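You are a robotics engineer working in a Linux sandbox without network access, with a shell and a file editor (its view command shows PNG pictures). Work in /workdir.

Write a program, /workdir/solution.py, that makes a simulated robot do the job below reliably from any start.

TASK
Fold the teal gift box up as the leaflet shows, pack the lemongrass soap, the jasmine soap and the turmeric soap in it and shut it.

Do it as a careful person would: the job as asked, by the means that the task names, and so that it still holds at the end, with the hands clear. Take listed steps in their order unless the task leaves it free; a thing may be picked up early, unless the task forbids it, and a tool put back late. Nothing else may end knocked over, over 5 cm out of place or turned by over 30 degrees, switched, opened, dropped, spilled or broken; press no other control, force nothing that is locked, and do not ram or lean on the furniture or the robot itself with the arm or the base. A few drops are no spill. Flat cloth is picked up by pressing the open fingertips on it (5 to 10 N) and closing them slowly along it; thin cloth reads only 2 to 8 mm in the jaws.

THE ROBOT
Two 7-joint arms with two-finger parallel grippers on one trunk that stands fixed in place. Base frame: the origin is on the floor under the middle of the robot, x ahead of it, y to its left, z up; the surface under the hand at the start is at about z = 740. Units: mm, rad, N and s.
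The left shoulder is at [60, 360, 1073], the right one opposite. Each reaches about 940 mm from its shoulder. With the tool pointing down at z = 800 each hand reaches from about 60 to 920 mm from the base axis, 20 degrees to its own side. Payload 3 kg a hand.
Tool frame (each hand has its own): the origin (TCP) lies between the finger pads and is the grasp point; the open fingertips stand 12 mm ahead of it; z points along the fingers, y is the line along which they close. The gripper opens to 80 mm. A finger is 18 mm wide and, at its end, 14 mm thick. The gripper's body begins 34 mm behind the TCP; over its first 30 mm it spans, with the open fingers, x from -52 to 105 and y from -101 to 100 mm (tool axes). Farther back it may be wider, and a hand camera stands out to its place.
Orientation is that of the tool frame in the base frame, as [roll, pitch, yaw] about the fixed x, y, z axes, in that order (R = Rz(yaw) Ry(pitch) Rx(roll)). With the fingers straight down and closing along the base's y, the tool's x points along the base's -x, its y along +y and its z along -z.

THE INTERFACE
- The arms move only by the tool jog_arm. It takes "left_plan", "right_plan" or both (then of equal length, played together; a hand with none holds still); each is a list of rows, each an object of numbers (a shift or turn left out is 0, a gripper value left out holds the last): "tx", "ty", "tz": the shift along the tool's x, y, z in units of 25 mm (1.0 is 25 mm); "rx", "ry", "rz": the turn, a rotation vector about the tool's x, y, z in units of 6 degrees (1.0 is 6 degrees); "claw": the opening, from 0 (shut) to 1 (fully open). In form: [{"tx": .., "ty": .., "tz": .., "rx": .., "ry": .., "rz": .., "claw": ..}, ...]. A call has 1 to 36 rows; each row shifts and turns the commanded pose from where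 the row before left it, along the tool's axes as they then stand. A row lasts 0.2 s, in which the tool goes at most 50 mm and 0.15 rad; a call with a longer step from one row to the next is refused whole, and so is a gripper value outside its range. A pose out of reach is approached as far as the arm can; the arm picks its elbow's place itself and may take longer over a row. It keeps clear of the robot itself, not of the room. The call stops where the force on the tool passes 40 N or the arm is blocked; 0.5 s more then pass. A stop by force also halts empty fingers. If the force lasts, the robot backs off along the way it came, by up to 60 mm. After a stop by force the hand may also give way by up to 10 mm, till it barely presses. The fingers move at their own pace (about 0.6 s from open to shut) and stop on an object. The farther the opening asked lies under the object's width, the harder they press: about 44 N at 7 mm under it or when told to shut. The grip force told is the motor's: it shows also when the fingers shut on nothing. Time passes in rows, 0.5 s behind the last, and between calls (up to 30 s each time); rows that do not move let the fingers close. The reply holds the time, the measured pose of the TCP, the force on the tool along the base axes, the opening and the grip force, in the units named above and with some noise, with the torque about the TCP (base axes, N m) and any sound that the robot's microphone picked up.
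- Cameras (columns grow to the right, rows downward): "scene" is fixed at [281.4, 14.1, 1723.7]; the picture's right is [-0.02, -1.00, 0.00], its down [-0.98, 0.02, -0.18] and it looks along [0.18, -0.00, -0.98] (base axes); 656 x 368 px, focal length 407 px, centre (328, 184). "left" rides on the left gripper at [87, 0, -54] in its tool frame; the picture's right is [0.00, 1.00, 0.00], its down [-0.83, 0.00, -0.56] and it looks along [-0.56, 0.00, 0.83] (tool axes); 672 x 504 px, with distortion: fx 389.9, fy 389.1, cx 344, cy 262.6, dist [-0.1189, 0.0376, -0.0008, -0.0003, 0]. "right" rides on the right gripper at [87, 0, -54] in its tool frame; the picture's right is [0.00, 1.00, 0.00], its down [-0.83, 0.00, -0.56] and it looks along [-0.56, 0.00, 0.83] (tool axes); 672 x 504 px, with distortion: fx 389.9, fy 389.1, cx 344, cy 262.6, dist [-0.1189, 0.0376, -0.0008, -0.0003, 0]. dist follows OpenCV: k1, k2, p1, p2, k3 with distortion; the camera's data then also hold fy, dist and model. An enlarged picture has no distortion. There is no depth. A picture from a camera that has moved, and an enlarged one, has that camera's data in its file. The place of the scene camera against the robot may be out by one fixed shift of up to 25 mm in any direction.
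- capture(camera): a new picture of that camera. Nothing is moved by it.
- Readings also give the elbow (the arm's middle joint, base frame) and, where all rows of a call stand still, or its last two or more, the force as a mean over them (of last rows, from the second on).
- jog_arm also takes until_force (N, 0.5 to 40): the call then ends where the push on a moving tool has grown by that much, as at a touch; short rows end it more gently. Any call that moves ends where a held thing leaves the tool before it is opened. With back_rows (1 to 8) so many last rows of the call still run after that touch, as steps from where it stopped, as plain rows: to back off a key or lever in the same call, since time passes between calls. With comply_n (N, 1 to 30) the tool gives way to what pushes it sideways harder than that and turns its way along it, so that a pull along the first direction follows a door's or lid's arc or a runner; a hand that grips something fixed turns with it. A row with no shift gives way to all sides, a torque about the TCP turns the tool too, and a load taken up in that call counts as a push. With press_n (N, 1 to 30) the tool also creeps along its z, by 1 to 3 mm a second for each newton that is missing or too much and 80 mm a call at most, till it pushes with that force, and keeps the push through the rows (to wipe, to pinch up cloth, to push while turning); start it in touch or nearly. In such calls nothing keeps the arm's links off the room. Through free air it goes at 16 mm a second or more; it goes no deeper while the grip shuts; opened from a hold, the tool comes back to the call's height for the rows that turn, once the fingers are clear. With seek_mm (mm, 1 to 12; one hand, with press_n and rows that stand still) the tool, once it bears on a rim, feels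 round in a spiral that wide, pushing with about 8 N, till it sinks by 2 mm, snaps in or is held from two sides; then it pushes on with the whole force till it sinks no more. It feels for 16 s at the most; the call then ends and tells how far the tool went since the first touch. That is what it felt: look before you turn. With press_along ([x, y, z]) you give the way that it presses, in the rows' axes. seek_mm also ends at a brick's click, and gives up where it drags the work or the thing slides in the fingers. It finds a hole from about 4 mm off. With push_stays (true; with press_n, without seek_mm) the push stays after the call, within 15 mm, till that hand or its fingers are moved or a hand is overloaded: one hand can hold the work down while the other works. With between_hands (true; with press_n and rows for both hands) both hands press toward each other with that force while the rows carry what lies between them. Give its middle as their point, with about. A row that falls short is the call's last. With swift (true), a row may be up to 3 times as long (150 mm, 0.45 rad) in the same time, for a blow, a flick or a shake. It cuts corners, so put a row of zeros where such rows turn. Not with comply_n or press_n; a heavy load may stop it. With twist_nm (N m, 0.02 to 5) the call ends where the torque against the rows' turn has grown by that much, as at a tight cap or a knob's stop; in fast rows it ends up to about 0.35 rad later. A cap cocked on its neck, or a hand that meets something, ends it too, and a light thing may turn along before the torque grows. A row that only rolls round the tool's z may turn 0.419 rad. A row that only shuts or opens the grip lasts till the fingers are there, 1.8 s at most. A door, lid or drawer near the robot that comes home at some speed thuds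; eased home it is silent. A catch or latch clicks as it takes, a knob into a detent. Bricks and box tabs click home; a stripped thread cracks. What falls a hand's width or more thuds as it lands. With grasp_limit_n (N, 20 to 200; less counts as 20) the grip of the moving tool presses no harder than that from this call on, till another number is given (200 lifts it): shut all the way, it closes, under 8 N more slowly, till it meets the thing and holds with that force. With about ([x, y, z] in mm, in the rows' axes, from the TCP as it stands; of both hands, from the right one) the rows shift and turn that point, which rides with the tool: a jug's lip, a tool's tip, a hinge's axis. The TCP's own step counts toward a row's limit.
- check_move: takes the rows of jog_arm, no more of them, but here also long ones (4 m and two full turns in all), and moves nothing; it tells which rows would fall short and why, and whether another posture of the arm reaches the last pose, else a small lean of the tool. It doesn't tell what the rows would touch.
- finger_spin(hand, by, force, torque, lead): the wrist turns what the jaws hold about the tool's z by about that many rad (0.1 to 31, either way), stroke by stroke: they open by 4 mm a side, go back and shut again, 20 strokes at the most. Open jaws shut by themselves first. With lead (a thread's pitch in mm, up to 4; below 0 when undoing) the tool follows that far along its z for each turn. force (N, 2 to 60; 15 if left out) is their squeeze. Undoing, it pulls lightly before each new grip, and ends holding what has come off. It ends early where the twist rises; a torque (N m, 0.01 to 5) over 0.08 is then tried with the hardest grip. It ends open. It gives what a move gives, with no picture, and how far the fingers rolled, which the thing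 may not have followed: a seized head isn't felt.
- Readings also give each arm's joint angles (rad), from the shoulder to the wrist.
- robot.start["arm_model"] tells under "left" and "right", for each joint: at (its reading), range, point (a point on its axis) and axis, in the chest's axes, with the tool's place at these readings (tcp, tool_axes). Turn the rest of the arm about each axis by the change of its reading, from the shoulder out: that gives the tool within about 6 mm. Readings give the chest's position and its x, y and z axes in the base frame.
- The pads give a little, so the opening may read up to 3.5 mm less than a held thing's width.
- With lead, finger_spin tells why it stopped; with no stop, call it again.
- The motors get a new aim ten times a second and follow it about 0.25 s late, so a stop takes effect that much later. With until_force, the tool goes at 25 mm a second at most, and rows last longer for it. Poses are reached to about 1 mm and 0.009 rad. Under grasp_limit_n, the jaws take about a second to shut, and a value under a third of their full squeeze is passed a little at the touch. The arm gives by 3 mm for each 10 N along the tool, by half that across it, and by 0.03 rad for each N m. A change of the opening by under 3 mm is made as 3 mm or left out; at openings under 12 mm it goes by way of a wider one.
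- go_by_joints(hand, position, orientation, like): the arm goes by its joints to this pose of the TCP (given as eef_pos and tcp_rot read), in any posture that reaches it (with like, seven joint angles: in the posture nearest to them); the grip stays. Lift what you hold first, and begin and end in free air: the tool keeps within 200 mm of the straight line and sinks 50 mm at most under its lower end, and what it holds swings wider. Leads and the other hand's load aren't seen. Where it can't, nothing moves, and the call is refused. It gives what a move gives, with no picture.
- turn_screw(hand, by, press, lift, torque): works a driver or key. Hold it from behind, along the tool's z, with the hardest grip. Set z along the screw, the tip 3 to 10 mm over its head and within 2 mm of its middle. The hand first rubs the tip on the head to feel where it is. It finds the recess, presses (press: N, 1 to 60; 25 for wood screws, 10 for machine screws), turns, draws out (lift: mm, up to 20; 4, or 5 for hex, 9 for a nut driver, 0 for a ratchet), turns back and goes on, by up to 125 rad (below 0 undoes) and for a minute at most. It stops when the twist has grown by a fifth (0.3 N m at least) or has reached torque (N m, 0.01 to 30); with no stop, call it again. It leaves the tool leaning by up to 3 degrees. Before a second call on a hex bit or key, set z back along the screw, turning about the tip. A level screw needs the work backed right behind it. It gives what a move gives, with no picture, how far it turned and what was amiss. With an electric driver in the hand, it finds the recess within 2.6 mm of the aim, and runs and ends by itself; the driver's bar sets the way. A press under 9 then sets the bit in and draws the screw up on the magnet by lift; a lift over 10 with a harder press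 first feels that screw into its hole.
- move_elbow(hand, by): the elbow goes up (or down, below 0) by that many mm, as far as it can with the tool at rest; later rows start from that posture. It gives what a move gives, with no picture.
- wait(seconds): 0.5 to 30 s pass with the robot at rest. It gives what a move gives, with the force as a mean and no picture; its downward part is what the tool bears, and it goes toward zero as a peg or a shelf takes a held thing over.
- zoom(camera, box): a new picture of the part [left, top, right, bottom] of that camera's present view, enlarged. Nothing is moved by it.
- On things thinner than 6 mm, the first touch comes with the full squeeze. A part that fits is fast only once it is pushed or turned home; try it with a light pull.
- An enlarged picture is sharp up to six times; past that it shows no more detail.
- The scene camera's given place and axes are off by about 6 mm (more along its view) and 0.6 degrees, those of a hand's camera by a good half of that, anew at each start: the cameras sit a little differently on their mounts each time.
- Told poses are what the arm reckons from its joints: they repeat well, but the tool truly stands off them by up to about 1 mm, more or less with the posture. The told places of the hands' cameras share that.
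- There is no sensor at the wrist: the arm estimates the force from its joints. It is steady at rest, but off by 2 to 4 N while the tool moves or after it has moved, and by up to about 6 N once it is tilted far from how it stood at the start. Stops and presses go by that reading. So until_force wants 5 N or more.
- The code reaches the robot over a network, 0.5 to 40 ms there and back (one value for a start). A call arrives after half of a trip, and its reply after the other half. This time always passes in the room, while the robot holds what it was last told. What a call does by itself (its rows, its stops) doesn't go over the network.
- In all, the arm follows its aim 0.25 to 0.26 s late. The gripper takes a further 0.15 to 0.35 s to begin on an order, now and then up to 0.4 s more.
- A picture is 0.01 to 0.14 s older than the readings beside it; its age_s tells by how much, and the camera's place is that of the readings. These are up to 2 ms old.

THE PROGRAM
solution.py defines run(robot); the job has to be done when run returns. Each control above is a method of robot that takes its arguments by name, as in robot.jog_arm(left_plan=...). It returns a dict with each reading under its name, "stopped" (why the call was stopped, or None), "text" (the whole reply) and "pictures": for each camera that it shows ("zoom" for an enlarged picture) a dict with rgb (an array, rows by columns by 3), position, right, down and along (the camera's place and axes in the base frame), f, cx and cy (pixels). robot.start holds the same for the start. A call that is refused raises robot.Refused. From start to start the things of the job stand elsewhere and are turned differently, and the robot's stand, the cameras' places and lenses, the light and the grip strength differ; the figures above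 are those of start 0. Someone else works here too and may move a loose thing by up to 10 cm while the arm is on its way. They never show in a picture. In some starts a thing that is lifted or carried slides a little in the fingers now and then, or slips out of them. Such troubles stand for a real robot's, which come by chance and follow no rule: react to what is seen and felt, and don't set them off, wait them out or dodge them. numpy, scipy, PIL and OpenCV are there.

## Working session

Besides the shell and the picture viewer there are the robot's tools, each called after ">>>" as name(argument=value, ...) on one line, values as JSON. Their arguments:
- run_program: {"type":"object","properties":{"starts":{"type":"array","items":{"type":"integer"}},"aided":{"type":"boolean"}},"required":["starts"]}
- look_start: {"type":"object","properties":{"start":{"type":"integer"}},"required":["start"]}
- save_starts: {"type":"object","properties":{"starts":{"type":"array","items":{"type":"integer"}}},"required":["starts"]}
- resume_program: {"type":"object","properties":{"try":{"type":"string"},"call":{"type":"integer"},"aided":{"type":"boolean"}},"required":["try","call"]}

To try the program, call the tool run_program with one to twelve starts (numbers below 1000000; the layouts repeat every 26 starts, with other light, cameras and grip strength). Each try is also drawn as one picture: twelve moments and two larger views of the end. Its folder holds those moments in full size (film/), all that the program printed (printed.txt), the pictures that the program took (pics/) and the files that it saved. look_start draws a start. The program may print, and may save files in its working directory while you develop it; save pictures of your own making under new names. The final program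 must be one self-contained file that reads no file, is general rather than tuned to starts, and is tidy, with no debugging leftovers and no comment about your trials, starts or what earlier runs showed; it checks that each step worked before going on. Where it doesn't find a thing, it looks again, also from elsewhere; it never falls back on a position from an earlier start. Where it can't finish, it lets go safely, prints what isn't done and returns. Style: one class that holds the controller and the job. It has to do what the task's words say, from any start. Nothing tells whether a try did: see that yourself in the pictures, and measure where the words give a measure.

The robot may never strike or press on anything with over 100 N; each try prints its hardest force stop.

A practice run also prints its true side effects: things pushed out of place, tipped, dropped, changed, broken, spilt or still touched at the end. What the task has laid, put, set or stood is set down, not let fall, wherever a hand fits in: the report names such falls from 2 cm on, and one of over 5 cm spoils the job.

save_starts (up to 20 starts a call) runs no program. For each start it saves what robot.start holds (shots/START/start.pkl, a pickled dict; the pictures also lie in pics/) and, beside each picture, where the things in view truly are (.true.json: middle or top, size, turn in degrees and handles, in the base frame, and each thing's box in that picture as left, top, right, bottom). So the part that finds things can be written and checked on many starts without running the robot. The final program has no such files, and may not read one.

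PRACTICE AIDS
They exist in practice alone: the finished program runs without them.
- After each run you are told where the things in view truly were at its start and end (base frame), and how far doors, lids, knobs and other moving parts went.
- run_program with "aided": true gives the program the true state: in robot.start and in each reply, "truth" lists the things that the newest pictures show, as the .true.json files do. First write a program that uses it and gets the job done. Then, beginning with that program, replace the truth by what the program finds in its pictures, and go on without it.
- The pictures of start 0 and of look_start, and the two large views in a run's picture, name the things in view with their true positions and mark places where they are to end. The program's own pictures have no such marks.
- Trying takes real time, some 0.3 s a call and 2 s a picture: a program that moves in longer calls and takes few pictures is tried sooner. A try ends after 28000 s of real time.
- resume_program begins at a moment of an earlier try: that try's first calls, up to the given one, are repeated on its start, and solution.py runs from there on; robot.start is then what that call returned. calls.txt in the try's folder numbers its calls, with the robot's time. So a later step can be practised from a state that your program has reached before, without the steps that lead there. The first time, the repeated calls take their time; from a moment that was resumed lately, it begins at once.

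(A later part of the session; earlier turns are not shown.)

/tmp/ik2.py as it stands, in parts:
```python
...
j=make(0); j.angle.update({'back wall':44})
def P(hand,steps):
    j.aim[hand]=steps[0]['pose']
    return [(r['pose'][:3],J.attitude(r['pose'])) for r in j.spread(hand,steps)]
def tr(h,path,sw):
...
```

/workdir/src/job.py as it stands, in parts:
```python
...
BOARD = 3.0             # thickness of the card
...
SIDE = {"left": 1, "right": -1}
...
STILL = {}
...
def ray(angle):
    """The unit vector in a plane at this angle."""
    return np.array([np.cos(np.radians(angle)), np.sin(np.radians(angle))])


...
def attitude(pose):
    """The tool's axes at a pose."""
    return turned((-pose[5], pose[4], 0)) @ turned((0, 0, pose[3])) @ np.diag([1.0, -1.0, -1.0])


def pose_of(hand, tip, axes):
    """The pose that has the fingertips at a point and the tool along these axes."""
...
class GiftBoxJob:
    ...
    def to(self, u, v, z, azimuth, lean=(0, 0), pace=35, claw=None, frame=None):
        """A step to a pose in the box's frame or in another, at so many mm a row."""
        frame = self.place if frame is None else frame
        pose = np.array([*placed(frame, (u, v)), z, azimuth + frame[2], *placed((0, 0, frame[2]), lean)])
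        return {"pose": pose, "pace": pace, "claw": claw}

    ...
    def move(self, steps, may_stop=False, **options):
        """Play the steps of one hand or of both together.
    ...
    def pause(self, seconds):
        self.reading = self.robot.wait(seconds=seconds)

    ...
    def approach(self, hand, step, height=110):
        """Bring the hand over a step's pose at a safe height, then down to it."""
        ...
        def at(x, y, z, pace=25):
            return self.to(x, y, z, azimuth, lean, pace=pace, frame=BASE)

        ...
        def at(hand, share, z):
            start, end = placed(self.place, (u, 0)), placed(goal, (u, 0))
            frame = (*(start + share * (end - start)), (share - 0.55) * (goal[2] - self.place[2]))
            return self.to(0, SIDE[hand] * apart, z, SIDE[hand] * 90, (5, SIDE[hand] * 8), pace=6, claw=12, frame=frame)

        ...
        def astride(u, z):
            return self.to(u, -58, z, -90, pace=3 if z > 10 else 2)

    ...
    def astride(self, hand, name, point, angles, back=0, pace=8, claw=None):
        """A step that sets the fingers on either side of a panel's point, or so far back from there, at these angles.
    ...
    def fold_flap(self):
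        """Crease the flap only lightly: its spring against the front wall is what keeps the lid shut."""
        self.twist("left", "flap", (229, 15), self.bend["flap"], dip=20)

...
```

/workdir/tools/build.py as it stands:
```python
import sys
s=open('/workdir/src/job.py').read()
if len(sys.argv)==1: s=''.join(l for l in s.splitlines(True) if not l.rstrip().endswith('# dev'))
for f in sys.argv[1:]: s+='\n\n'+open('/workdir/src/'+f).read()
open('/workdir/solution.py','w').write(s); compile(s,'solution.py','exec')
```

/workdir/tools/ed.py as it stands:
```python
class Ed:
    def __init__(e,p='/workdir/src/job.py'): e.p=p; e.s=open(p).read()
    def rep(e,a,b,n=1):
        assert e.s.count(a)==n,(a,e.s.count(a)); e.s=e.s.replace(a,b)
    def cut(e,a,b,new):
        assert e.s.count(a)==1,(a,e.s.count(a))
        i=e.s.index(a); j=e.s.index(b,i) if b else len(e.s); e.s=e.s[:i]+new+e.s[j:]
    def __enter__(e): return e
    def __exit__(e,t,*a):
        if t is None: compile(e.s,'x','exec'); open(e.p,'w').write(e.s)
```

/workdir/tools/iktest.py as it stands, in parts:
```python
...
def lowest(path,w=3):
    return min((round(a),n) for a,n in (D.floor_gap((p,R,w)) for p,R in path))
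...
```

```bash
cd /workdir && grep -h "read BW [0-9]*/[0-9.]*$" runs/0[5-8]*/log.txt | awk -F/ '{print int($2)}' | sort -n | uniq -c | tr '\n' ' '; cat > /tmp/e.py <<'EOF'
from ed import Ed
with Ed() as e:
    e.cut('''        def at(hand, v, pace, claw=None):
            """One finger passes''','''        for hand, sign in SIDE.items():
            if self.angle[f"{hand} wing"]''','''        def at(hand, angle, opening=None, out=0, pace=3):
            """One finger's corner follows the wing's edge and then its face; the other finger passes behind the lid."""
            v, z = (92, BOARD / 2) + (30 if angle < 90 else 22) * ray(angle) + BOARD / 2 * ray(angle - 90)
            z -= 8 * (angle < 90)
            opening = opening or z
            return self.astride(hand, "lid", (174, SIDE[hand] * (v + 5 + out), z - opening / 2), {}, 0, pace, opening)

''')
    e.cut('''        for hand in SIDE:
            self.approach(hand, at(hand, 145, 20, 22)''','''    def fold_flap(self):''','''        for hand in SIDE:
            self.approach(hand, at(hand, 50, 34, out=30), height=210)
        for angles in ((50,60,70,80),(90,),(100,),(115,)):  # dev
            self.move({hand: [*(at(hand, angle, 34) for angle in angles), STILL] for hand in SIDE})  # dev
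        for angle in (125, 140, self.bend["wing"]):
            self.move({hand: [at(hand, angle), STILL, STILL] for hand in SIDE})
        self.pause(8)
        self.move({hand: [at(hand, 140, 26), STILL, at(hand, 90, 34), at(hand, 90, 34, out=50, pace=15)] for hand in SIDE})

''')
EOF
./py /tmp/e.py && ./py tools/dry.py 23 300 && echo "RESUME=('089_start127',9); LAST=10" > src/t_exp2.py && cat >> src/t_exp2.py <<'EOF'
_cr=GiftBoxJob.fold_wings; _n=[0]
def _fw(s):
    _n[0]+=1
    if _n[0]>2: raise SystemExit
    _cr(s)
GiftBoxJob.fold_wings=_fw
EOF
./py tools/build.py t_log.py t_exp2.py
```

```text
      1 41       1 43       2 44       4 45      24 46      16 47 slide_box [482.   0.   0.] 
The box is folded, packed and shut.
2689 279 {'fold_side:1054': (7, 'l7/body'), 'fold_side:1056': (7, 'l7/body'), 'fold_ear:1071': (8, 'body/bump'), 'close_lid:1353': (8, 'bump/body'), 'close_lid:1354': (8, 'bump/body')}
```

>>> resume_program(try="089_start127", call=262, aided=true)

```text
start 127: the program ran to its end; ended at 1084 s after 225 calls; force stops 1, the hardest at 40 N; side effects: none; picture: runs/091_start127/film.png
truly, at the start (base frame, mm): teal gift box middle [389.0, -9.0, 741.0], turned -99.0 degrees; lemongrass soap middle [386.0, 365.0, 752.0], turned -115.0 degrees; teal gift box inside top [391.0, -9.0, 743.0], turned -99.0 degrees; jasmine soap middle [497.0, 265.0, 752.0], turned 127.0 degrees; turmeric soap middle [468.0, -222.0, 752.0], turned -11.0 degrees; leaflet middle [737.0, -106.0, 873.0], turned -100.0 degrees; teal gift box right lid wing middle [531.0, -138.0, 741.0], turned to 0.0 degrees (shut 90.0, open 0.0); teal gift box lid flap middle [616.0, -44.0, 741.0], turned to 0.0 degrees (shut 90.0, open 0.0);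 teal gift box lid middle [545.0, -33.0, 741.0], turned to -0.0 degrees (shut 90.0, open 0.0); teal gift box right back ear middle [451.0, -136.0, 741.0], turned to 0.0 degrees (shut 90.0, open 0.0); teal gift box back wall middle [470.0, -21.0, 741.0], turned to -0.0 degrees (shut 90.0, open 0.0); teal gift box right side middle [372.0, -124.0, 741.0], turned to 0.0 degrees (shut 90.0, open 0.0); teal gift box left back ear middle [487.0, 93.0, 741.0], turned to 0.0 degrees (shut 90.0, open 0.0); teal gift box left side middle [407.0, 106.0, 741.0], turned to 0.0 degrees (shut 90.0, open 0.0); teal gift box left lid wing middle [564.0, 72.0, 741.0], turned to 0.0 degrees (shut 90.0, open 0.0); teal gift box left front ear middle [326.0, 118.0, 741.0], turned to 0.0 degrees (shut 90.0, open 0.0)
truly, at the end (base frame, mm): teal gift box middle [354.0, 0.0, 742.0], turned -90.0 degrees; lemongrass soap middle [386.0, 365.0, 752.0], turned -115.0 degrees; teal gift box inside top [356.0, 0.0, 743.0], turned -90.0 degrees; jasmine soap middle [497.0, 265.0, 752.0], turned 127.0 degrees; turmeric soap middle [448.0, -279.0, 752.0], turned -10.0 degrees; teal gift box left lid wing middle [483.0, 102.0, 814.0], turned to 43.5 degrees (shut 90.0, open 0.0); teal gift box right lid wing middle [483.0, -102.0, 814.0], turned to 45.0 degrees (shut 90.0, open 0.0); teal gift box left side middle [354.0, 96.0, 761.0], turned to 89.3 degrees (shut 90.0, open 0.0); teal gift box right side middle [354.0, -97.0, 761.0], turned to 89.6 degrees (shut 90.0, open 0.0); teal gift box left back ear middle [414.0, 74.0, 761.0], turned to 85.3 degrees (shut 90.0, open 0.0); teal gift box right back ear middle [414.0, -75.0, 761.0], turned to 85.3 degrees (shut 90.0, open 0.0); teal gift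 box lid middle [488.0, 0.0, 805.0], turned to -0.6 degrees (shut 90.0, open 0.0); teal gift box wall top middle [296.0, 0.0, 781.0], turned to 83.3 degrees (shut 90.0, open 0.0); teal gift box lid flap middle [542.0, 0.0, 852.0], turned to 0.0 degrees (shut 90.0, open 0.0); teal gift box back wall middle [431.0, 0.0, 755.0], turned to 41.7 degrees (shut 90.0, open 0.0); teal gift box inner wall middle [300.0, 0.0, 762.0], turned to 95.6 degrees (shut 90.0, open 0.0)
truly, parts that move: teal gift box right lid wing turns from 90 (shut) to 0 (open) degrees: 0 at the start, -0.5 to 99.5 on the way, 45 at the end; teal gift box lid flap turns from 90 (shut) to 0 (open) degrees: 0 at the start, 0 to 0 on the way, 0 at the end; teal gift box lid turns from 90 (shut) to 0 (open) degrees: -0 at the start, -1.1 to 1.2 on the way, -0.6 at the end; teal gift box right back ear turns from 90 (shut) to 0 (open) degrees: 0 at the start, 0 to 85.9 on the way, 85.3 at the end; teal gift box back wall turns from 90 (shut) to 0 (open) degrees: -0 at the start, -0 to 48.4 on the way, 41.7 at the end; teal gift box right side turns from 90 (shut) to 0 (open) degrees: 0 at the start, 0 to 89.6 on the way, 89.6 at the end; teal gift box left back ear turns from 90 (shut) to 0 (open) degrees: 0 at the start, 0 to 85.6 on the way, 85.3 at the end; teal gift box left side turns from 90 (shut) to 0 (open) degrees: 0 at the start, 0 to 89.3 on the way, 89.3 at the end
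Trying again: stopped in row 2 (right hand): the force on the tool passed its limit at 40 N (the readings are from after the stop); the commanded pose is now the measured one
While arranging things: the box has moved
```

```bash
cd /workdir && grep -v "approach\|set_elbow\|stand_by\|stand_back" runs/091_start127/log.txt | sed -n '16,70p' | cut -c1-250
```

```text
   fit [307, 308] True [(190, 198), (308, 311)] [349.9 -1.4 0.1] err[-1.0 -0.1 0.1] sp[0.5 -0.9] BW44/44
313 739s fold_wings:1222<_fw:1512 L[139.7 104.7 82.8]a110 F[-2 4 1] w34/0 s-10y264 R[140.3 -104.2 82.8]a-110 F[-1 -1 1] w34/0 s-9y268 err[-1.2 -0.1 0.1] RW79 LW79
314 740s fold_wings:1222<_fw:1512 L[139.1 99.7 82.7]a110 F[-1 6 2] w34/0 s-10y262 R[139.7 -99.3 83.1]a-110 F[-2 -1 2] w34/0 s-9y267 err[7.4 2.6 -1.4] t2 RW87 BW48 LW86
315 742s fold_wings:1222<_fw:1512 L[140.4 98.5 83.3]a110 F[-2 12 1] w34/0 s-10y262 R[140.1 -98.8 83.1]a-110 F[-2 -7 1] w34/0 s-9y267 err[10.8 0.2 -0.5] t2 RW85
316 743s fold_wings:1222<_fw:1512 L[141.9 97.6 81.8]a110 F[-2 20 1] w34/1 s-10y262 R[142.3 -96.9 82.0]a-110 F[-2 -17 2] w34/0 s-9y266 err[17.1 0.1 -0.5] RW92 LW92
317 744s fold_wings:1224<_fw:1512 L[139.7 97.0 86.2]a110 F[-1 25 -1] w21/0 s-10y263 R[139.6 -96.9 85.2]a-110 F[-2 -24 1] w21/0 s-9y267 err[22.8 0.3 -0.5] RW94 BW46
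318 746s fold_wings:1224<_fw:1512 L[141.8 97.1 83.8]a110 F[-3 35 1] w17/0 s-10y262 R[142.5 -96.6 84.0]a-110 F[-2 -34 2] w17/0 s-10y263 err[22.8 0.6 -0.5] BW44 LW94
319 746s fold_wings:1224<_fw:1512 L[142.9 99.4 83.9]a110 F[-1 7 2] w11/1 s-10y264 R[143.5 -98.5 83.5]a-110 F[-4 -4 2] w27/0 s-10y264 err[25.1 -1.2 1.3] t2 RW83 BW42 LW86 !! ['stopped in row 2 (right hand): the force on the tool passed its limit at 40
320 751s let_go:328<crease:1237 L[143.1 148.7 180.2]a110 F[-0 -1 1] w80/0 s-7y305 err[29.6 -19.9 -2.0] RW56 LW56
321 755s let_go:328<crease:1237 R[142.3 -146.8 180.4]a-110 F[-2 1 1] w80/0 s-7y305 err[29.6 -19.9 -2.0] 
   LET GO
   fit [324, 325, 327, 328] False [(24, 180), (97, 303)] [349.9 -1.4 0.1] err[29.3 -19.4 -1.9] sp[0.5 -0.9] BW44/42
   read LW 39/55.6
   fit [324, 325, 327, 328] False [(12, 105), (113, 327)] [349.9 -1.4 0.1] err[29.3 -19.4 -1.9] sp[0.5 -0.9] LW39/56
   fit [324, 325, 327, 328] True [(194, 214), (268, 279)] [317.8 18.1 2.1] err[-2.2 1.2 0.1] sp[0.2 0.1] LW62/56
   read LW 123/55.6
   fit [324, 325, 327, 328] True [(234, 271), (263, 273)] [317.9 18.5 1.9] err[-2.1 1.6 -0.1] sp[0.2 0.7] LW118/56
   soap lemongrass [324, 325, 327, 328] True [385.7 366.6 154.2] err[-0.3 1.6 -0.8] z12
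   soap jasmine [324, 325, 327, 328] True [495.9 266.7 38.3] err[-1.1 1.7 1.3] z12
   soap turmeric [324, 325, 327, 328] True [467.1 -223.8 80.4] err[-0.9 -1.8 1.4] z12
   fit [331, 332] True [(100, 107), (143, 147)] [319.1 17.5 2.1] err[-0.5 0.1 -0.1] sp[1.1 0.0] LW119/56
333 779s drag_box:948<arrange:961 R[-23.8 -15.2 27.7]a-90 F[-3 2 -1] w26/0 s2y216 err[-36.5 18.4 1.9] 
334 780s drag_box:950<arrange:961 R[-23.4 -15.0 89.1]a-90 F[-0 2 -2] w26/0 s1y260 err[-36.5 18.4 1.9] 
   fit [337, 338] True [(129, 132), (182, 186)] [354.3 -1.0 0.0] err[-1.4 -0.3 -0.3] sp[0.6 -0.1] LW117/56
349 809s face_lid:593<settle:978 L[77.4 9.9 214.1]a180 F[0 -1 0] w80/0 s15y353 R[29.6 -184.4 180.4]a-90 F[-0 2 0] w80/0 s47y569 err[-1.3 -0.2 -0.2] 
   fit [347, 348, 350] True [(241, 260), (248, 272)] [354.8 -1.4 0.2] err[-0.8 -0.6 0.0] sp[0.6 -1.1] LW117/56
   read LW 57/55.6
   fit [347, 348, 350] True [(247, 257), (265, 294)] [354.8 -1.6 0.2] err[-0.9 -0.8 -0.0] sp[0.6 -1.3] LW56/56
   fit [357, 358, 360, 361] True [(193, 204), (269, 276)] [354.1 -0.9 0.1] err[-1.5 -0.2 -0.2] sp[0.3 -0.4] LW60/56
   read RW 60/55.5
   fit [357, 358, 360, 361] True [(183, 189), (267, 275)] [354.2 -1.0 0.1] err[-1.4 -0.4 -0.2] sp[0.3 -0.3] LW62/56 RW61/56
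   soap lemongrass [357, 358, 360, 361] True [385.2 365.5 154.2] err[-0.8 0.5 -0.8] z12
   soap jasmine [357, 358, 360, 361] True [496.2 265.6 38.1] err[-0.8 0.6 1.1] z12
   soap turmeric [357, 358, 360, 361] True [466.9 -222.8 80.8] err[-1.1 -0.8 1.8] z12
372 856s face_lid:593<settle:978 L[76.3 9.9 214.5]a180 F[-0 2 0] w80/0 s16y354 R[30.1 -184.7 180.4]a-90 F[-0 2 -1] w80/0 s46y569 err[-1.4 -0.2 -0.1] 
   fit [370, 371, 373] True [(279, 284), (265, 291)] [354.6 -1.9 0.3] err[-1.0 -1.1 0.0] sp[0.4 -1.4] RW57/56
   read RW 57/55.5
   fit [370, 371, 373] True [(264, 267), (269, 291)] [354.6 -1.8 0.2] err[-1.0 -0.9 0.0] sp[0.4 -1.4] RW56/56
   fit [382, 383] True [(172, 175), (283, 287)] [354.8 -1.5 0.3] err[-0.8 -0.7 0.1] sp[0.5 -1.0] RW58/56
388 889s fold_wings:1222<_fw:1512 L[143.7 104.8 79.5]a111 F[0 3 1] w34/0 s-9y269 R[143.8 -105.0 79.1]a-111 F[-2 -0 1] w34/0 s-9y270 err[-1.3 -0.7 0.4] RW78 LW78
389 890s fold_wings:1222<_fw:1512 L[143.4 99.4 79.6]a111 F[-1 6 2] w34/0 s-9y267 R[143.2 -99.2 79.3]a-111 F[-2 -2 1] w34/0 s-9y268 err[1.5 -2.9 1.1] RW88 BW45 LW89
390 891s fold_wings:1222<_fw:1512 L[143.1 95.0 79.7]a111 F[-1 4 2] w34/0 s-10y262 R[143.2 -94.7 79.6]a-111 F[-2 3 1] w34/0 s-9y267 err[1.2 -0.0 0.7] t2 RW54 BW41 LW56
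391 892s fold_wings:1222<_fw:1512 L[144.1 89.6 78.5]a112 F[-0 4 1] w34/0 s-10y260 R[144.5 -89.7 79.0]a-111 F[-2 2 1] w34/0 s-10y261 err[1.0 0.3 0.4] t2 
392 894s fold_wings:1224<_fw:1512 L[140.9 85.9 82.2]a112 F[0 2 -0] w21/0 s-9y260 R[140.8 -85.8 82.5]a-111 F[-2 2 1] w20/0 s-9y261 err[3.0 0.2 0.6] RW46 LW45
393 895s fold_wings:1224<_fw:1512 L[141.8 81.2 81.1]a112 F[-0 2 0] w17/0 s-9y258 R[142.0 -81.7 81.2]a-111 F[-2 2 1] w17/0 s-9y260 err[3.7 -0.1 0.9] 
394 897s fold_wings:1224<_fw:1512 L[144.2 77.0 78.8]a112 F[-1 1 1] w13/0 s-9y256 R[144.6 -77.2 78.7]a-111 F[-3 1 2] w10/0 s-9y258 err[6.0 -0.0 2.1] t1 LW42
395 906s fold_wings:1225<_fw:1512 L[144.2 76.9 78.9]a112 F[-1 2 1] w10/1 s-9y256 R[144.6 -77.2 78.7]a-111 F[-3 1 2] w10/0 s-9y258 err[6.0 -0.5 2.1] LW38
396 909s fold_wings:1226<_fw:1512 L[143.5 148.3 80.3]a112 F[-1 1 1] w34/0 s-11y282 R[143.1 -147.8 80.0]a-111 F[-2 3 0] w34/0 s-10y283 err[-31.9 12.3 16.5] t1 LW43
407 936s face_lid:593<settle:978 L[76.8 10.1 214.1]a181 F[-1 0 -1] w80/0 s15y353 R[29.4 -185.2 179.7]a-89 F[-2 3 -0] w80/0 s47y570 err[-16.2 11.3 27.1] 
   fit [405, 406, 408] False [(16, 376), (19, 293)] [354.8 -1.5 0.3] err[-16.2 11.3 27.1] sp[0.5 -1.0] BW41/45 LW95/44 RW95/45
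   read LW 117/43.5
   fit [405, 406, 408] False [(16, 354), (19, 283)] [354.8 -1.5 0.3] err[-16.2 11.3 27.1] sp[0.5 -1.0] BW41/45 LW117/44 RW95/45
   fit [405, 406, 408] True [(157, 242), (224, 258)] [363.5 -19.2 -26.9] err[-0.5 -0.6 -0.1] sp[0.4 -1.3] LW95/44 RW75/45
   read LW 42/43.5
   fit [405, 406, 408] True [(186, 210), (247, 270)] [363.4 -19.1 -26.8] err[-0.6 -0.7 -0.1] sp[0.4 -1.3] RW66/45
```

```bash
cd /workdir && cp src/job.py src/job_air.py && diff src/job_086.py src/job.py | grep -v "^>" | head -230
```

```text
62,63c62,63
< CREASES = {"side": (86, 5, 159, 168), "ear": (86, 14, 146, 148), "wing": (95, 7, 165, 174),
<            "flap": (54, 12, 112, 140), "wall": (47, 12, 92, 92)}
---
110a111,119
128d136
<         self.nearest = 0                                      # the least x at which the box can be worked on
133c141
<         self.preload = {**dict.fromkeys(PANELS, 2.5), "flap": 4.5}    # how far a finger is driven against a panel's edge
---
147,151c155
<         tilt = np.degrees(np.arccos(np.clip(-axes[2, 2], -1, 1)))
<         lean = -tilt * axes[:2, 2] / max(np.hypot(*axes[:2, 2]), 1e-9)
<         across = turned((lean[1], -lean[0], 0)) @ axes[:, 0]
<         middle = 135 * SIDE[hand]
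<         return np.array([*tip, middle + wrap(np.degrees(np.arctan2(across[1], across[0])) - middle), *lean])
---
586a591,597
871c882
<         if not self.locked():
---
873c884
<         return max(self.nearest, min(self.room(0, 110) - 353, max(440, self.front_edge + 35)))
---
965a977,978
980a994,995
982c997
<             return self.to(u, v, z, SIDE[hand] * 90, (0, SIDE[hand] * 8), claw=opening)
---
984,988c999,1000
<         if self.aim[hand][2] < 10:      # it only shifts its hold
<             self.approach(hand, step(15), height=15)
<         else:
<             self.approach(hand, step(75))
<             self.confirm()
---
990a1003,1007
1020,1027c1037,1039
<     def fold_up(self, hand, name, hinge, azimuth, grab, seconds, *holds):
<         """Turn a panel up at a point of its crease, get a finger behind it and bend it over, grab mm from the crease.
< 
<         The other hand pins the box with the first of the holds for the lifting and with the last for the bending.
<         """
<         outward = -self.faces[name][0][0, :2]
<         width = ((self.corners[name][:, :2] - hinge) @ outward).max()
<         final, shift = self.bend[name.split()[-1]], 0
---
1030c1042
<             return self.to(*(hinge + outward * (out + shift + FINGER)), z, azimuth, pace=pace)
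---
1039c1051
<         self.hold(OTHER[hand], *holds[0])
---
1042,1043d1053
<         for hold in holds[1:]:
<             self.hold(OTHER[hand], *hold)
1045,1051c1055,1056
<         self.pause(seconds)
<         self.go(hand, *map(behind, np.arange(final, 90, -12)), step(max(16, width * ray(final / 2)[0]), grab + 2, 8),
<                 step(24, 60, 15))
< 
<     def fold_side(self, hand):
<         sign = SIDE[hand]
<         self.fold_up(hand, f"{hand} side", np.array([-22, sign * 96.5]), sign * 180, 27, 8, (28, -sign * 50, 80))
---
1065c1070,1071
<         self.go(hand, {"claw": 0}, STILL, *map(at, np.arange(first + 7.5, final, 7.5)), at(final), STILL, STILL)
---
1142,1145c1148,1226
<     def fold_wing(self, hand):
<         sign = SIDE[hand]
<         self.fold_up(hand, f"{hand} wing", np.array([168, sign * 92]), sign * 180, 21, 8,
<                      (124, -sign * 22, 60), (128, -sign * 56, 60))
---
1149c1230
<         self.fold_up("left", "flap", np.array([213.5, 26]), 90, 21, 2, (135, -50, 80, 26))
---
1151,1167c1232,1234
<     def fold_back(self):
<         """Take the lid by its right wing and stand it up together with the back wall."""
<         def at(angle, out=13, pace=8):
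<             u, z = (61.5, BOARD / 2) + 88.5 * ray(angle) + out * ray(angle + 90)
<             return self.to(u, -91.5, z, 0, (25 - angle, 0), pace=pace)
< 
<         first, final = self.angle["back wall"], self.bend["wall"]
<         self.hold("left", -72, 55, 80)
<         self.approach("right", {**at(first, 70), "claw": 30}, height=150)
<         self.go("right", at(first, 50), at(first), {"claw": 0}, STILL)
<         self.go("right", *map(at, np.arange(first + 5, final, 5)), at(final), STILL)
<         self.pause(20)
<         self.go("right", *map(at, range(85, 54, -5)), {"claw": 24}, STILL, at(55, 45))
< 
<     def crease(self, name, fold, *args):
<         """Fold a panel, further each time, till it keeps its angle."""
<         kind = name.split()[-1]
---
1172,1174c1239,1243
<                 self.angle[name] = wanted
<             self.settle([{name: angle} for angle in range(0, 126, 3)], upset=not folded)
<             if self.angle[name] >= wanted - slack:
---
1176,1178c1245,1247
<             if folded and self.angle[name] > wanted / 2:
<                 self.bend[kind] = min(most, self.bend[kind] + (wanted - self.angle[name]) / KEPT)
<         raise RuntimeError(f"the {name} does not stay folded")
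---
1321,1325d1389
<     def free_front(self):
<         """The lid is worked on with the whole floor on the table and a hand between the box and the robot."""
<         self.nearest = max(350, self.front_edge + 68)
<         self.settle()
< 
1328,1332d1391
<         def creases(fold, pattern, *cases):
<             names = [pattern.format(*case) for case in cases]
<             return [(f"fold the {name}", self.crease, name, fold, *case) for name, case in zip(names, cases)]
< 
<         hands = [(hand,) for hand in SIDE]
1334,1335c1393,1395
<                 *creases(self.fold_side, "{} side", *hands),
<                 *creases(self.fold_ear, "{} {} ear", *((hand, end) for hand in SIDE for end in ("back", "front"))),
---
1337,1340c1397,1399
<                 *creases(self.fold_wing, "{} wing", *hands),
<                 *creases(self.fold_flap, "flap", ()),
<                 ("make room for the lid", self.free_front),
<                 *creases(self.fold_back, "back wall", ()),
---
```

```bash
cd /workdir && sed -n '866,876p;976,1058p;1140,1170p' src/job_086.py; grep -h "table edge" runs/08[0-5]*/log.txt | awk '{print $3,$5,$6,$7}' | sort -n | uniq | tr '\n' ';'; grep -A32 "=== 8" runs/085_start129/log.txt | grep -v "approach\|set_elbow\|stand_by\|stand_back" | cut -c1-200
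```

```text
    # ------------------------------------------------------------------ moving the box

    def station(self):
        """The x at which the box is worked on: on the table, within reach, with room for the hands before the leaflet."""
        if not self.locked():
            return min(self.room(0, 110) - 275, max(480, self.front_edge + 182))
        return max(self.nearest, min(self.room(0, 110) - 353, max(440, self.front_edge + 35)))

    def next_place(self, place, stride, swing):
        """Where to slide the box next on its way to the station, or None if it is there.

    # ------------------------------------------------------------------ folding

    def hold(self, hand, u, v, opening, force=22):
        """Pin the box down with the fingertips of one hand."""
        def step(z):
            return self.to(u, v, z, SIDE[hand] * 90, (0, SIDE[hand] * 8), claw=opening)

        if self.aim[hand][2] < 10:      # it only shifts its hold
            self.approach(hand, step(15), height=15)
        else:
            self.approach(hand, step(75))
            self.confirm()
        self.land(hand, step(BOARD + 1.1), force)

    def lift_edge(self, hand, name, step, width, angles, sag=0.0):
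        """Press a finger's back against the edge of a flat panel and turn the panel up by friction.

        step(out, z) puts the finger's back so far out from the crease.  Gives the table's height and
        how much farther out than expected the edge was felt.
        """
        outward = unit((step(1, 0)["pose"] - step(0, 0)["pose"])[:2])

        def leaning(out, z, pace=6):
            """The hand leans a little, for two fingertips that rub on the table together chatter."""
            return {"pose": step(out, z + 0.7)["pose"] - (0, 0, 0, 0, *(3 * outward)), "pace": pace, "claw": 0}

        self.approach(hand, leaning(width + 6, 10), height=75)
        table = self.land(hand, leaning(width + 6, 0), 0) - 0.7
        if not angles:
            return table, 0
        self.go(hand, leaning(width + 6, table + 0.6), leaning(width - 1.5, table + 0.6, 2),
                leaning(width - 3.5, table - 0.8, 1.5), STILL)
        give = (self.aim[hand] - self.pose(hand))[:3]
        shift, preload = -3.5 - give[:2] @ outward, max(-give[:2] @ outward, self.preload[name])
        self.preload[name] += 0.8       # should the edge slip off, the finger presses harder next time
        path = []
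        for angle in angles:
            (cos, sin), radius, fade = ray(angle), width - sag * angle, 1 - angle / 120
            path.append(leaning(shift + radius * cos + 1.5 * sin - preload * fade,
                                table + radius * sin + 1.5 * (1 - cos) + give[2] * fade - angle / 15))
        self.go(hand, *path, STILL)
        return table, shift

    def fold_up(self, hand, name, hinge, azimuth, grab, seconds, *holds):
        """Turn a panel up at a point of its crease, get a finger behind it and bend it over, grab mm from the crease.

        The other hand pins the box with the first of the holds for the lifting and with the last for the bending.
        """
        outward = -self.faces[name][0][0, :2]
        width = ((self.corners[name][:, :2] - hinge) @ outward).max()
        final, shift = self.bend[name.split()[-1]], 0

        def step(out, z, pace=6):
            return self.to(*(hinge + outward * (out + shift + FINGER)), z, azimuth, pace=pace)

        def behind(angle):
            cos, sin = ray(angle)
            if angle <= 90:
                return step(width * cos + 1.5 * sin - 2.5 * cos ** 2,
                            max(table + 1.5, 1.5 * (1 - cos) + width * (sin - 1) + grab))
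            return step(grab * cos + 1.5 * sin, 1.5 * (1 - cos) + grab * sin)

        self.hold(OTHER[hand], *holds[0])
        table, shift = self.lift_edge(hand, name, step, width, range(4, 41, 4) if self.angle[name] < 10 else ())
        self.go(hand, step(width + 5, max(table + 2, self.pose(hand)[2] - 4)), step(width + 5, table + 1.5), STILL)
        for hold in holds[1:]:
            self.hold(OTHER[hand], *hold)
        self.go(hand, *map(behind, np.arange(15, final, 6)), behind(final), STILL, STILL)
        self.pause(seconds)
        self.go(hand, *map(behind, np.arange(final, 90, -12)), step(max(16, width * ray(final / 2)[0]), grab + 2, 8),
                step(24, 60, 15))

    def fold_side(self, hand):
        sign = SIDE[hand]
        self.fold_up(hand, f"{hand} side", np.array([-22, sign * 96.5]), sign * 180, 27, 8, (28, -sign * 50, 80))
        self.angle.update({f"{hand} front ear": -12, f"{hand} back ear": -12})

    def fold_ear(self, hand, end):
        """Pinch an ear and swing it round its crease into the box."""
        sign, way, final = SIDE[hand], 1 if end == "back" else -1, self.bend["ear"]

        def at(angle, z=21, pace=8, claw=None):
        self.angle.update(FRONT_STATES[-1 if self.clicks else -2])

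    def fold_wing(self, hand):
        sign = SIDE[hand]
        self.fold_up(hand, f"{hand} wing", np.array([168, sign * 92]), sign * 180, 21, 8,
                     (124, -sign * 22, 60), (128, -sign * 56, 60))

    def fold_flap(self):
        """Crease the flap only lightly: its spring against the front wall is what keeps the lid shut."""
        self.fold_up("left", "flap", np.array([213.5, 26]), 90, 21, 2, (135, -50, 80, 26))

    def fold_back(self):
        """Take the lid by its right wing and stand it up together with the back wall."""
        def at(angle, out=13, pace=8):
            u, z = (61.5, BOARD / 2) + 88.5 * ray(angle) + out * ray(angle + 90)
            return self.to(u, -91.5, z, 0, (25 - angle, 0), pace=pace)

        first, final = self.angle["back wall"], self.bend["wall"]
        self.hold("left", -72, 55, 80)
        self.approach("right", {**at(first, 70), "claw": 30}, height=150)
        self.go("right", at(first, 50), at(first), {"claw": 0}, STILL)
        self.go("right", *map(at, np.arange(first + 5, final, 5)), at(final), STILL)
        self.pause(20)
        self.go("right", *map(at, range(85, 54, -5)), {"claw": 24}, STILL, at(55, 45))

    def crease(self, name, fold, *args):
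        """Fold a panel, further each time, till it keeps its angle."""
        kind = name.split()[-1]
        wanted, slack, _, most = CREASES[kind]
        for _ in range(5):
            folded = self.attempt(fold, *args)
188.0 676.0 648.0 636.0;192.0 644.0 620.0 612.0;192.0 676.0 644.0 636.0;192.0 700.0 700.0 596.0;192.0 704.0 704.0 596.0;200.0 644.0 620.0 612.0;236.0 736.0 732.0 728.0;240.0 732.0 728.0 724.0;244.0 732.0 728.0 724.0;288.0 800.0 800.0 800.0;292.0 744.0 744.0 744.0;292.0 792.0 776.0 776.0;292.0 796.0 780.0 772.0;292.0 796.0 784.0 776.0;292.0 800.0 800.0 796.0;296.0 752.0 752.0 752.0;440.0 952.0 952.0 952.0;444.0 956.0 952.0 952.0;444.0 956.0 956.0 956.0;444.0 964.0 964.0 964.0;=== 8 fold the left wing (call 253)
   fit [256, 257] True [(173, 173), (169, 170)] [480.6 0.2 -0.1] err[0.1 -0.9 0.2] sp[1.0 -0.1] RFE90/90
258 552s land:245<hold:989 R[124.0 -22.4 3.5]a-90 F[-5 -4 16] w60/0 s50y401 err[0.1 -0.9 0.2] 
261 560s land:245<lift_edge:1004 L[168.2 142.2 0.6]a180 F[1 0 2] w0/24 s35y404 err[0.0 -1.0 0.1] 
262 562s lift_edge:1007<fold_up:1040 L[167.8 135.8 0.7]a180 F[-3 7 4] w0/24 s35y398 err[0.0 -1.0 0.1] 
263 565s lift_edge:1017<fold_up:1040 L[168.9 131.9 15.4]a180 F[1 8 -3] w0/24 s35y397 err[-0.6 -1.3 0.4] LW28
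264 566s fold_up:1041<fold_wing:1144 L[168.0 140.8 1.8]a180 F[1 -0 0] w0/25 s36y410 err[-0.6 -1.3 0.4] LW8
266 572s land:245<hold:989 R[127.8 -56.3 3.7]a-90 F[-4 -2 16] w60/1 s49y424 err[-0.6 -1.2 0.4] 
267 578s fold_up:1044<fold_wing:1144 L[168.5 84.3 10.8]a180 F[1 -2 5] w0/24 s37y379 err[-1.6 -1.4 0.7] LW158
268 586s fold_up:1045<fold_wing:1144 L[168.4 84.5 10.5]a180 F[1 -2 5] w0/24 s37y379 R[128.3 -56.8 3.7]a-91 F[-2 -3 16] w60/0 s49y424 err[-1.6 -1.5 0.6] 
269 589s fold_up:1046<fold_wing:1144 L[168.4 129.5 60.2]a180 F[-1 0 -0] w0/24 s35y411 err[-1.6 -1.5 0.6] LW94
   fit [272, 273] True [(217, 220), (222, 223)] [481.4 0.7 -0.6] err[-0.4 -1.1 0.1] sp[0.5 -0.1] RFE90/90
   read LW 93/94.3
   fit [272, 273] True [(213, 214), (216, 217)] [481.4 0.8 -0.6] err[-0.4 -1.0 0.0] sp[0.5 -0.0] LW93/94
=== 9 fold the right wing (call 273)
   fit [276, 277] True [(141, 145), (150, 154)] [482.3 0.8 -0.8] err[0.5 -0.9 -0.1] sp[0.0 -0.1] LW94/94
278 606s land:245<hold:989 L[124.8 22.3 4.1]a89 F[-2 4 15] w60/0 s51y402 err[0.5 -0.9 -0.1] 
281 614s land:245<lift_edge:1004 R[167.5 -142.2 0.3]a-181 F[-1 0 4] w0/24 s34y401 err[0.5 -0.8 -0.1] 
282 616s lift_edge:1007<fold_up:1040 R[167.0 -134.4 0.4]a-181 F[-3 -5 4] w0/24 s34y396 err[0.5 -0.8 -0.1] 
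283 619s lift_edge:1017<fold_up:1040 R[167.7 -130.6 15.5]a-181 F[1 -7 -3] w0/24 s34y394 err[0.0 -0.6 -0.3] RW28
284 621s fold_up:1041<fold_wing:1144 R[167.5 -140.0 0.9]a-181 F[-0 -1 -1] w0/24 s35y411 err[0.0 -0.5 -0.3] RW9
```

```bash
cd /workdir && cat > /tmp/ik6.py <<'EOF'
import sys; sys.path.insert(0,'/tmp')
from ik2 import *
for tau,v in ((0,0),(15,0),(25,20),(35,25)):
  for x in (285,380,440,480):
    j.place=np.array([x,0,0.]); s=j.to(30,125,270,90); path=[]
    for phi in range(0,93,4):
        T=Rot.from_euler('y',phi,degrees=True).as_matrix()
        R=T@Rot.from_euler('x',-tau,degrees=True).as_matrix()@J.attitude([0,0,0,90,0,0])
        path.append({'pose':J.pose_of('left',T@[-120,v,20.5]+(x+61.5,0,1.5),R),'pace':35})
    print(tau,x,tr('left',P('left',[s]+path),0),lowest(P('left',path),9),round(path[-1]['pose'][3]))
EOF
./py /tmp/ik6.py | sed 's/np.float64//g; s/np.str_//g; s/array//'
```

```text
0 285 (((0.2), 4), (0.0), (-2, 19), 430, ([ 0.3,  1.1,  0.4,  1.5,  0.5,  2.1, -1. ])) (16, ('body')) 90
0 380 (((0.31), 2), (0.0), (-1, 22), 372, ([ 0.3,  1.4,  0.4,  0.7,  0.5,  2.4, -0.8])) (16, ('body')) 90
0 440 (((0.05), 2), (33.7), (0, 124), 345, ([ 0.1,  1.7,  1.1,  0.5,  0. ,  2.4, -0.5])) (16, ('body')) 90
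0 480 (((0.07), 2), (60.6), (0, 137), 331, ([ 0.1,  1.7,  1.1,  0.5,  0. ,  2.3, -0.5])) (16, ('body')) 90
15 285 (((0.14), 4), (0.0), (-2, 26), 430, ([ 0. ,  1. ,  0.5,  1.7,  0.6,  1.8, -0.9])) (16, ('body')) 106
15 380 (((0.34), 4), (0.0), (0, 21), 372, ([ 0.1,  1.2,  0.4,  1.2,  0.6,  2.1, -0.8])) (16, ('body')) 106
15 440 (((0.08), 2), (0.5), (0, 51), 345, ([ 0.1,  1.6,  0.8,  0.5,  0.3,  2.3, -0.5])) (16, ('body')) 106
15 480 (((0.0), 2), (26.6), (0, 116), 331, ([ 0.1,  1.7,  1.2,  0.5,  0. ,  2.2, -0.4])) (16, ('body')) 106
25 285 (((0.09), 4), (0.0), (-3, 2), 430, ([ 0.5,  0.8, -0.1,  1.8,  1. ,  2. , -1.2])) (16, ('body')) 116
25 380 (((0.29), 4), (0.0), (-3, 3), 372, ([ 0.4,  1. , -0. ,  1.4,  0.9,  2.1, -1. ])) (16, ('body')) 116
25 440 (((0.44), 4), (0.0), (0, 10), 345, ([ 0.2,  1.2,  0.2,  1.1,  0.9,  2.1, -0.8])) (16, ('body')) 116
25 480 (((0.17), 2), (0.1), (0, 24), 331, ([ 0.1,  1.6,  0.4,  0.5,  0.7,  2.3, -0.6])) (16, ('body')) 116
35 285 (((0.07), 4), (0.0), (-4, 3), 430, ([ 0.4,  0.7,  0. ,  2. ,  1. ,  1.8, -1.2])) (12, ('cam')) 126
35 380 (((0.28), 4), (0.0), (-6, 1), 372, ([ 0.4,  0.9, -0.1,  1.6,  1.1,  2. , -1.1])) (12, ('cam')) 126
35 440 (((0.43), 4), (0.0), (0, 4), 345, ([ 0.2,  1.1,  0.1,  1.3,  1. ,  2. , -0.9])) (12, ('cam')) 126
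35 480 (((0.5), 2), (0.0), (0, 10), 331, ([ 0.1,  1.2,  0.2,  1.1,  0.9,  2.1, -0.8])) (12, ('cam')) 126
```

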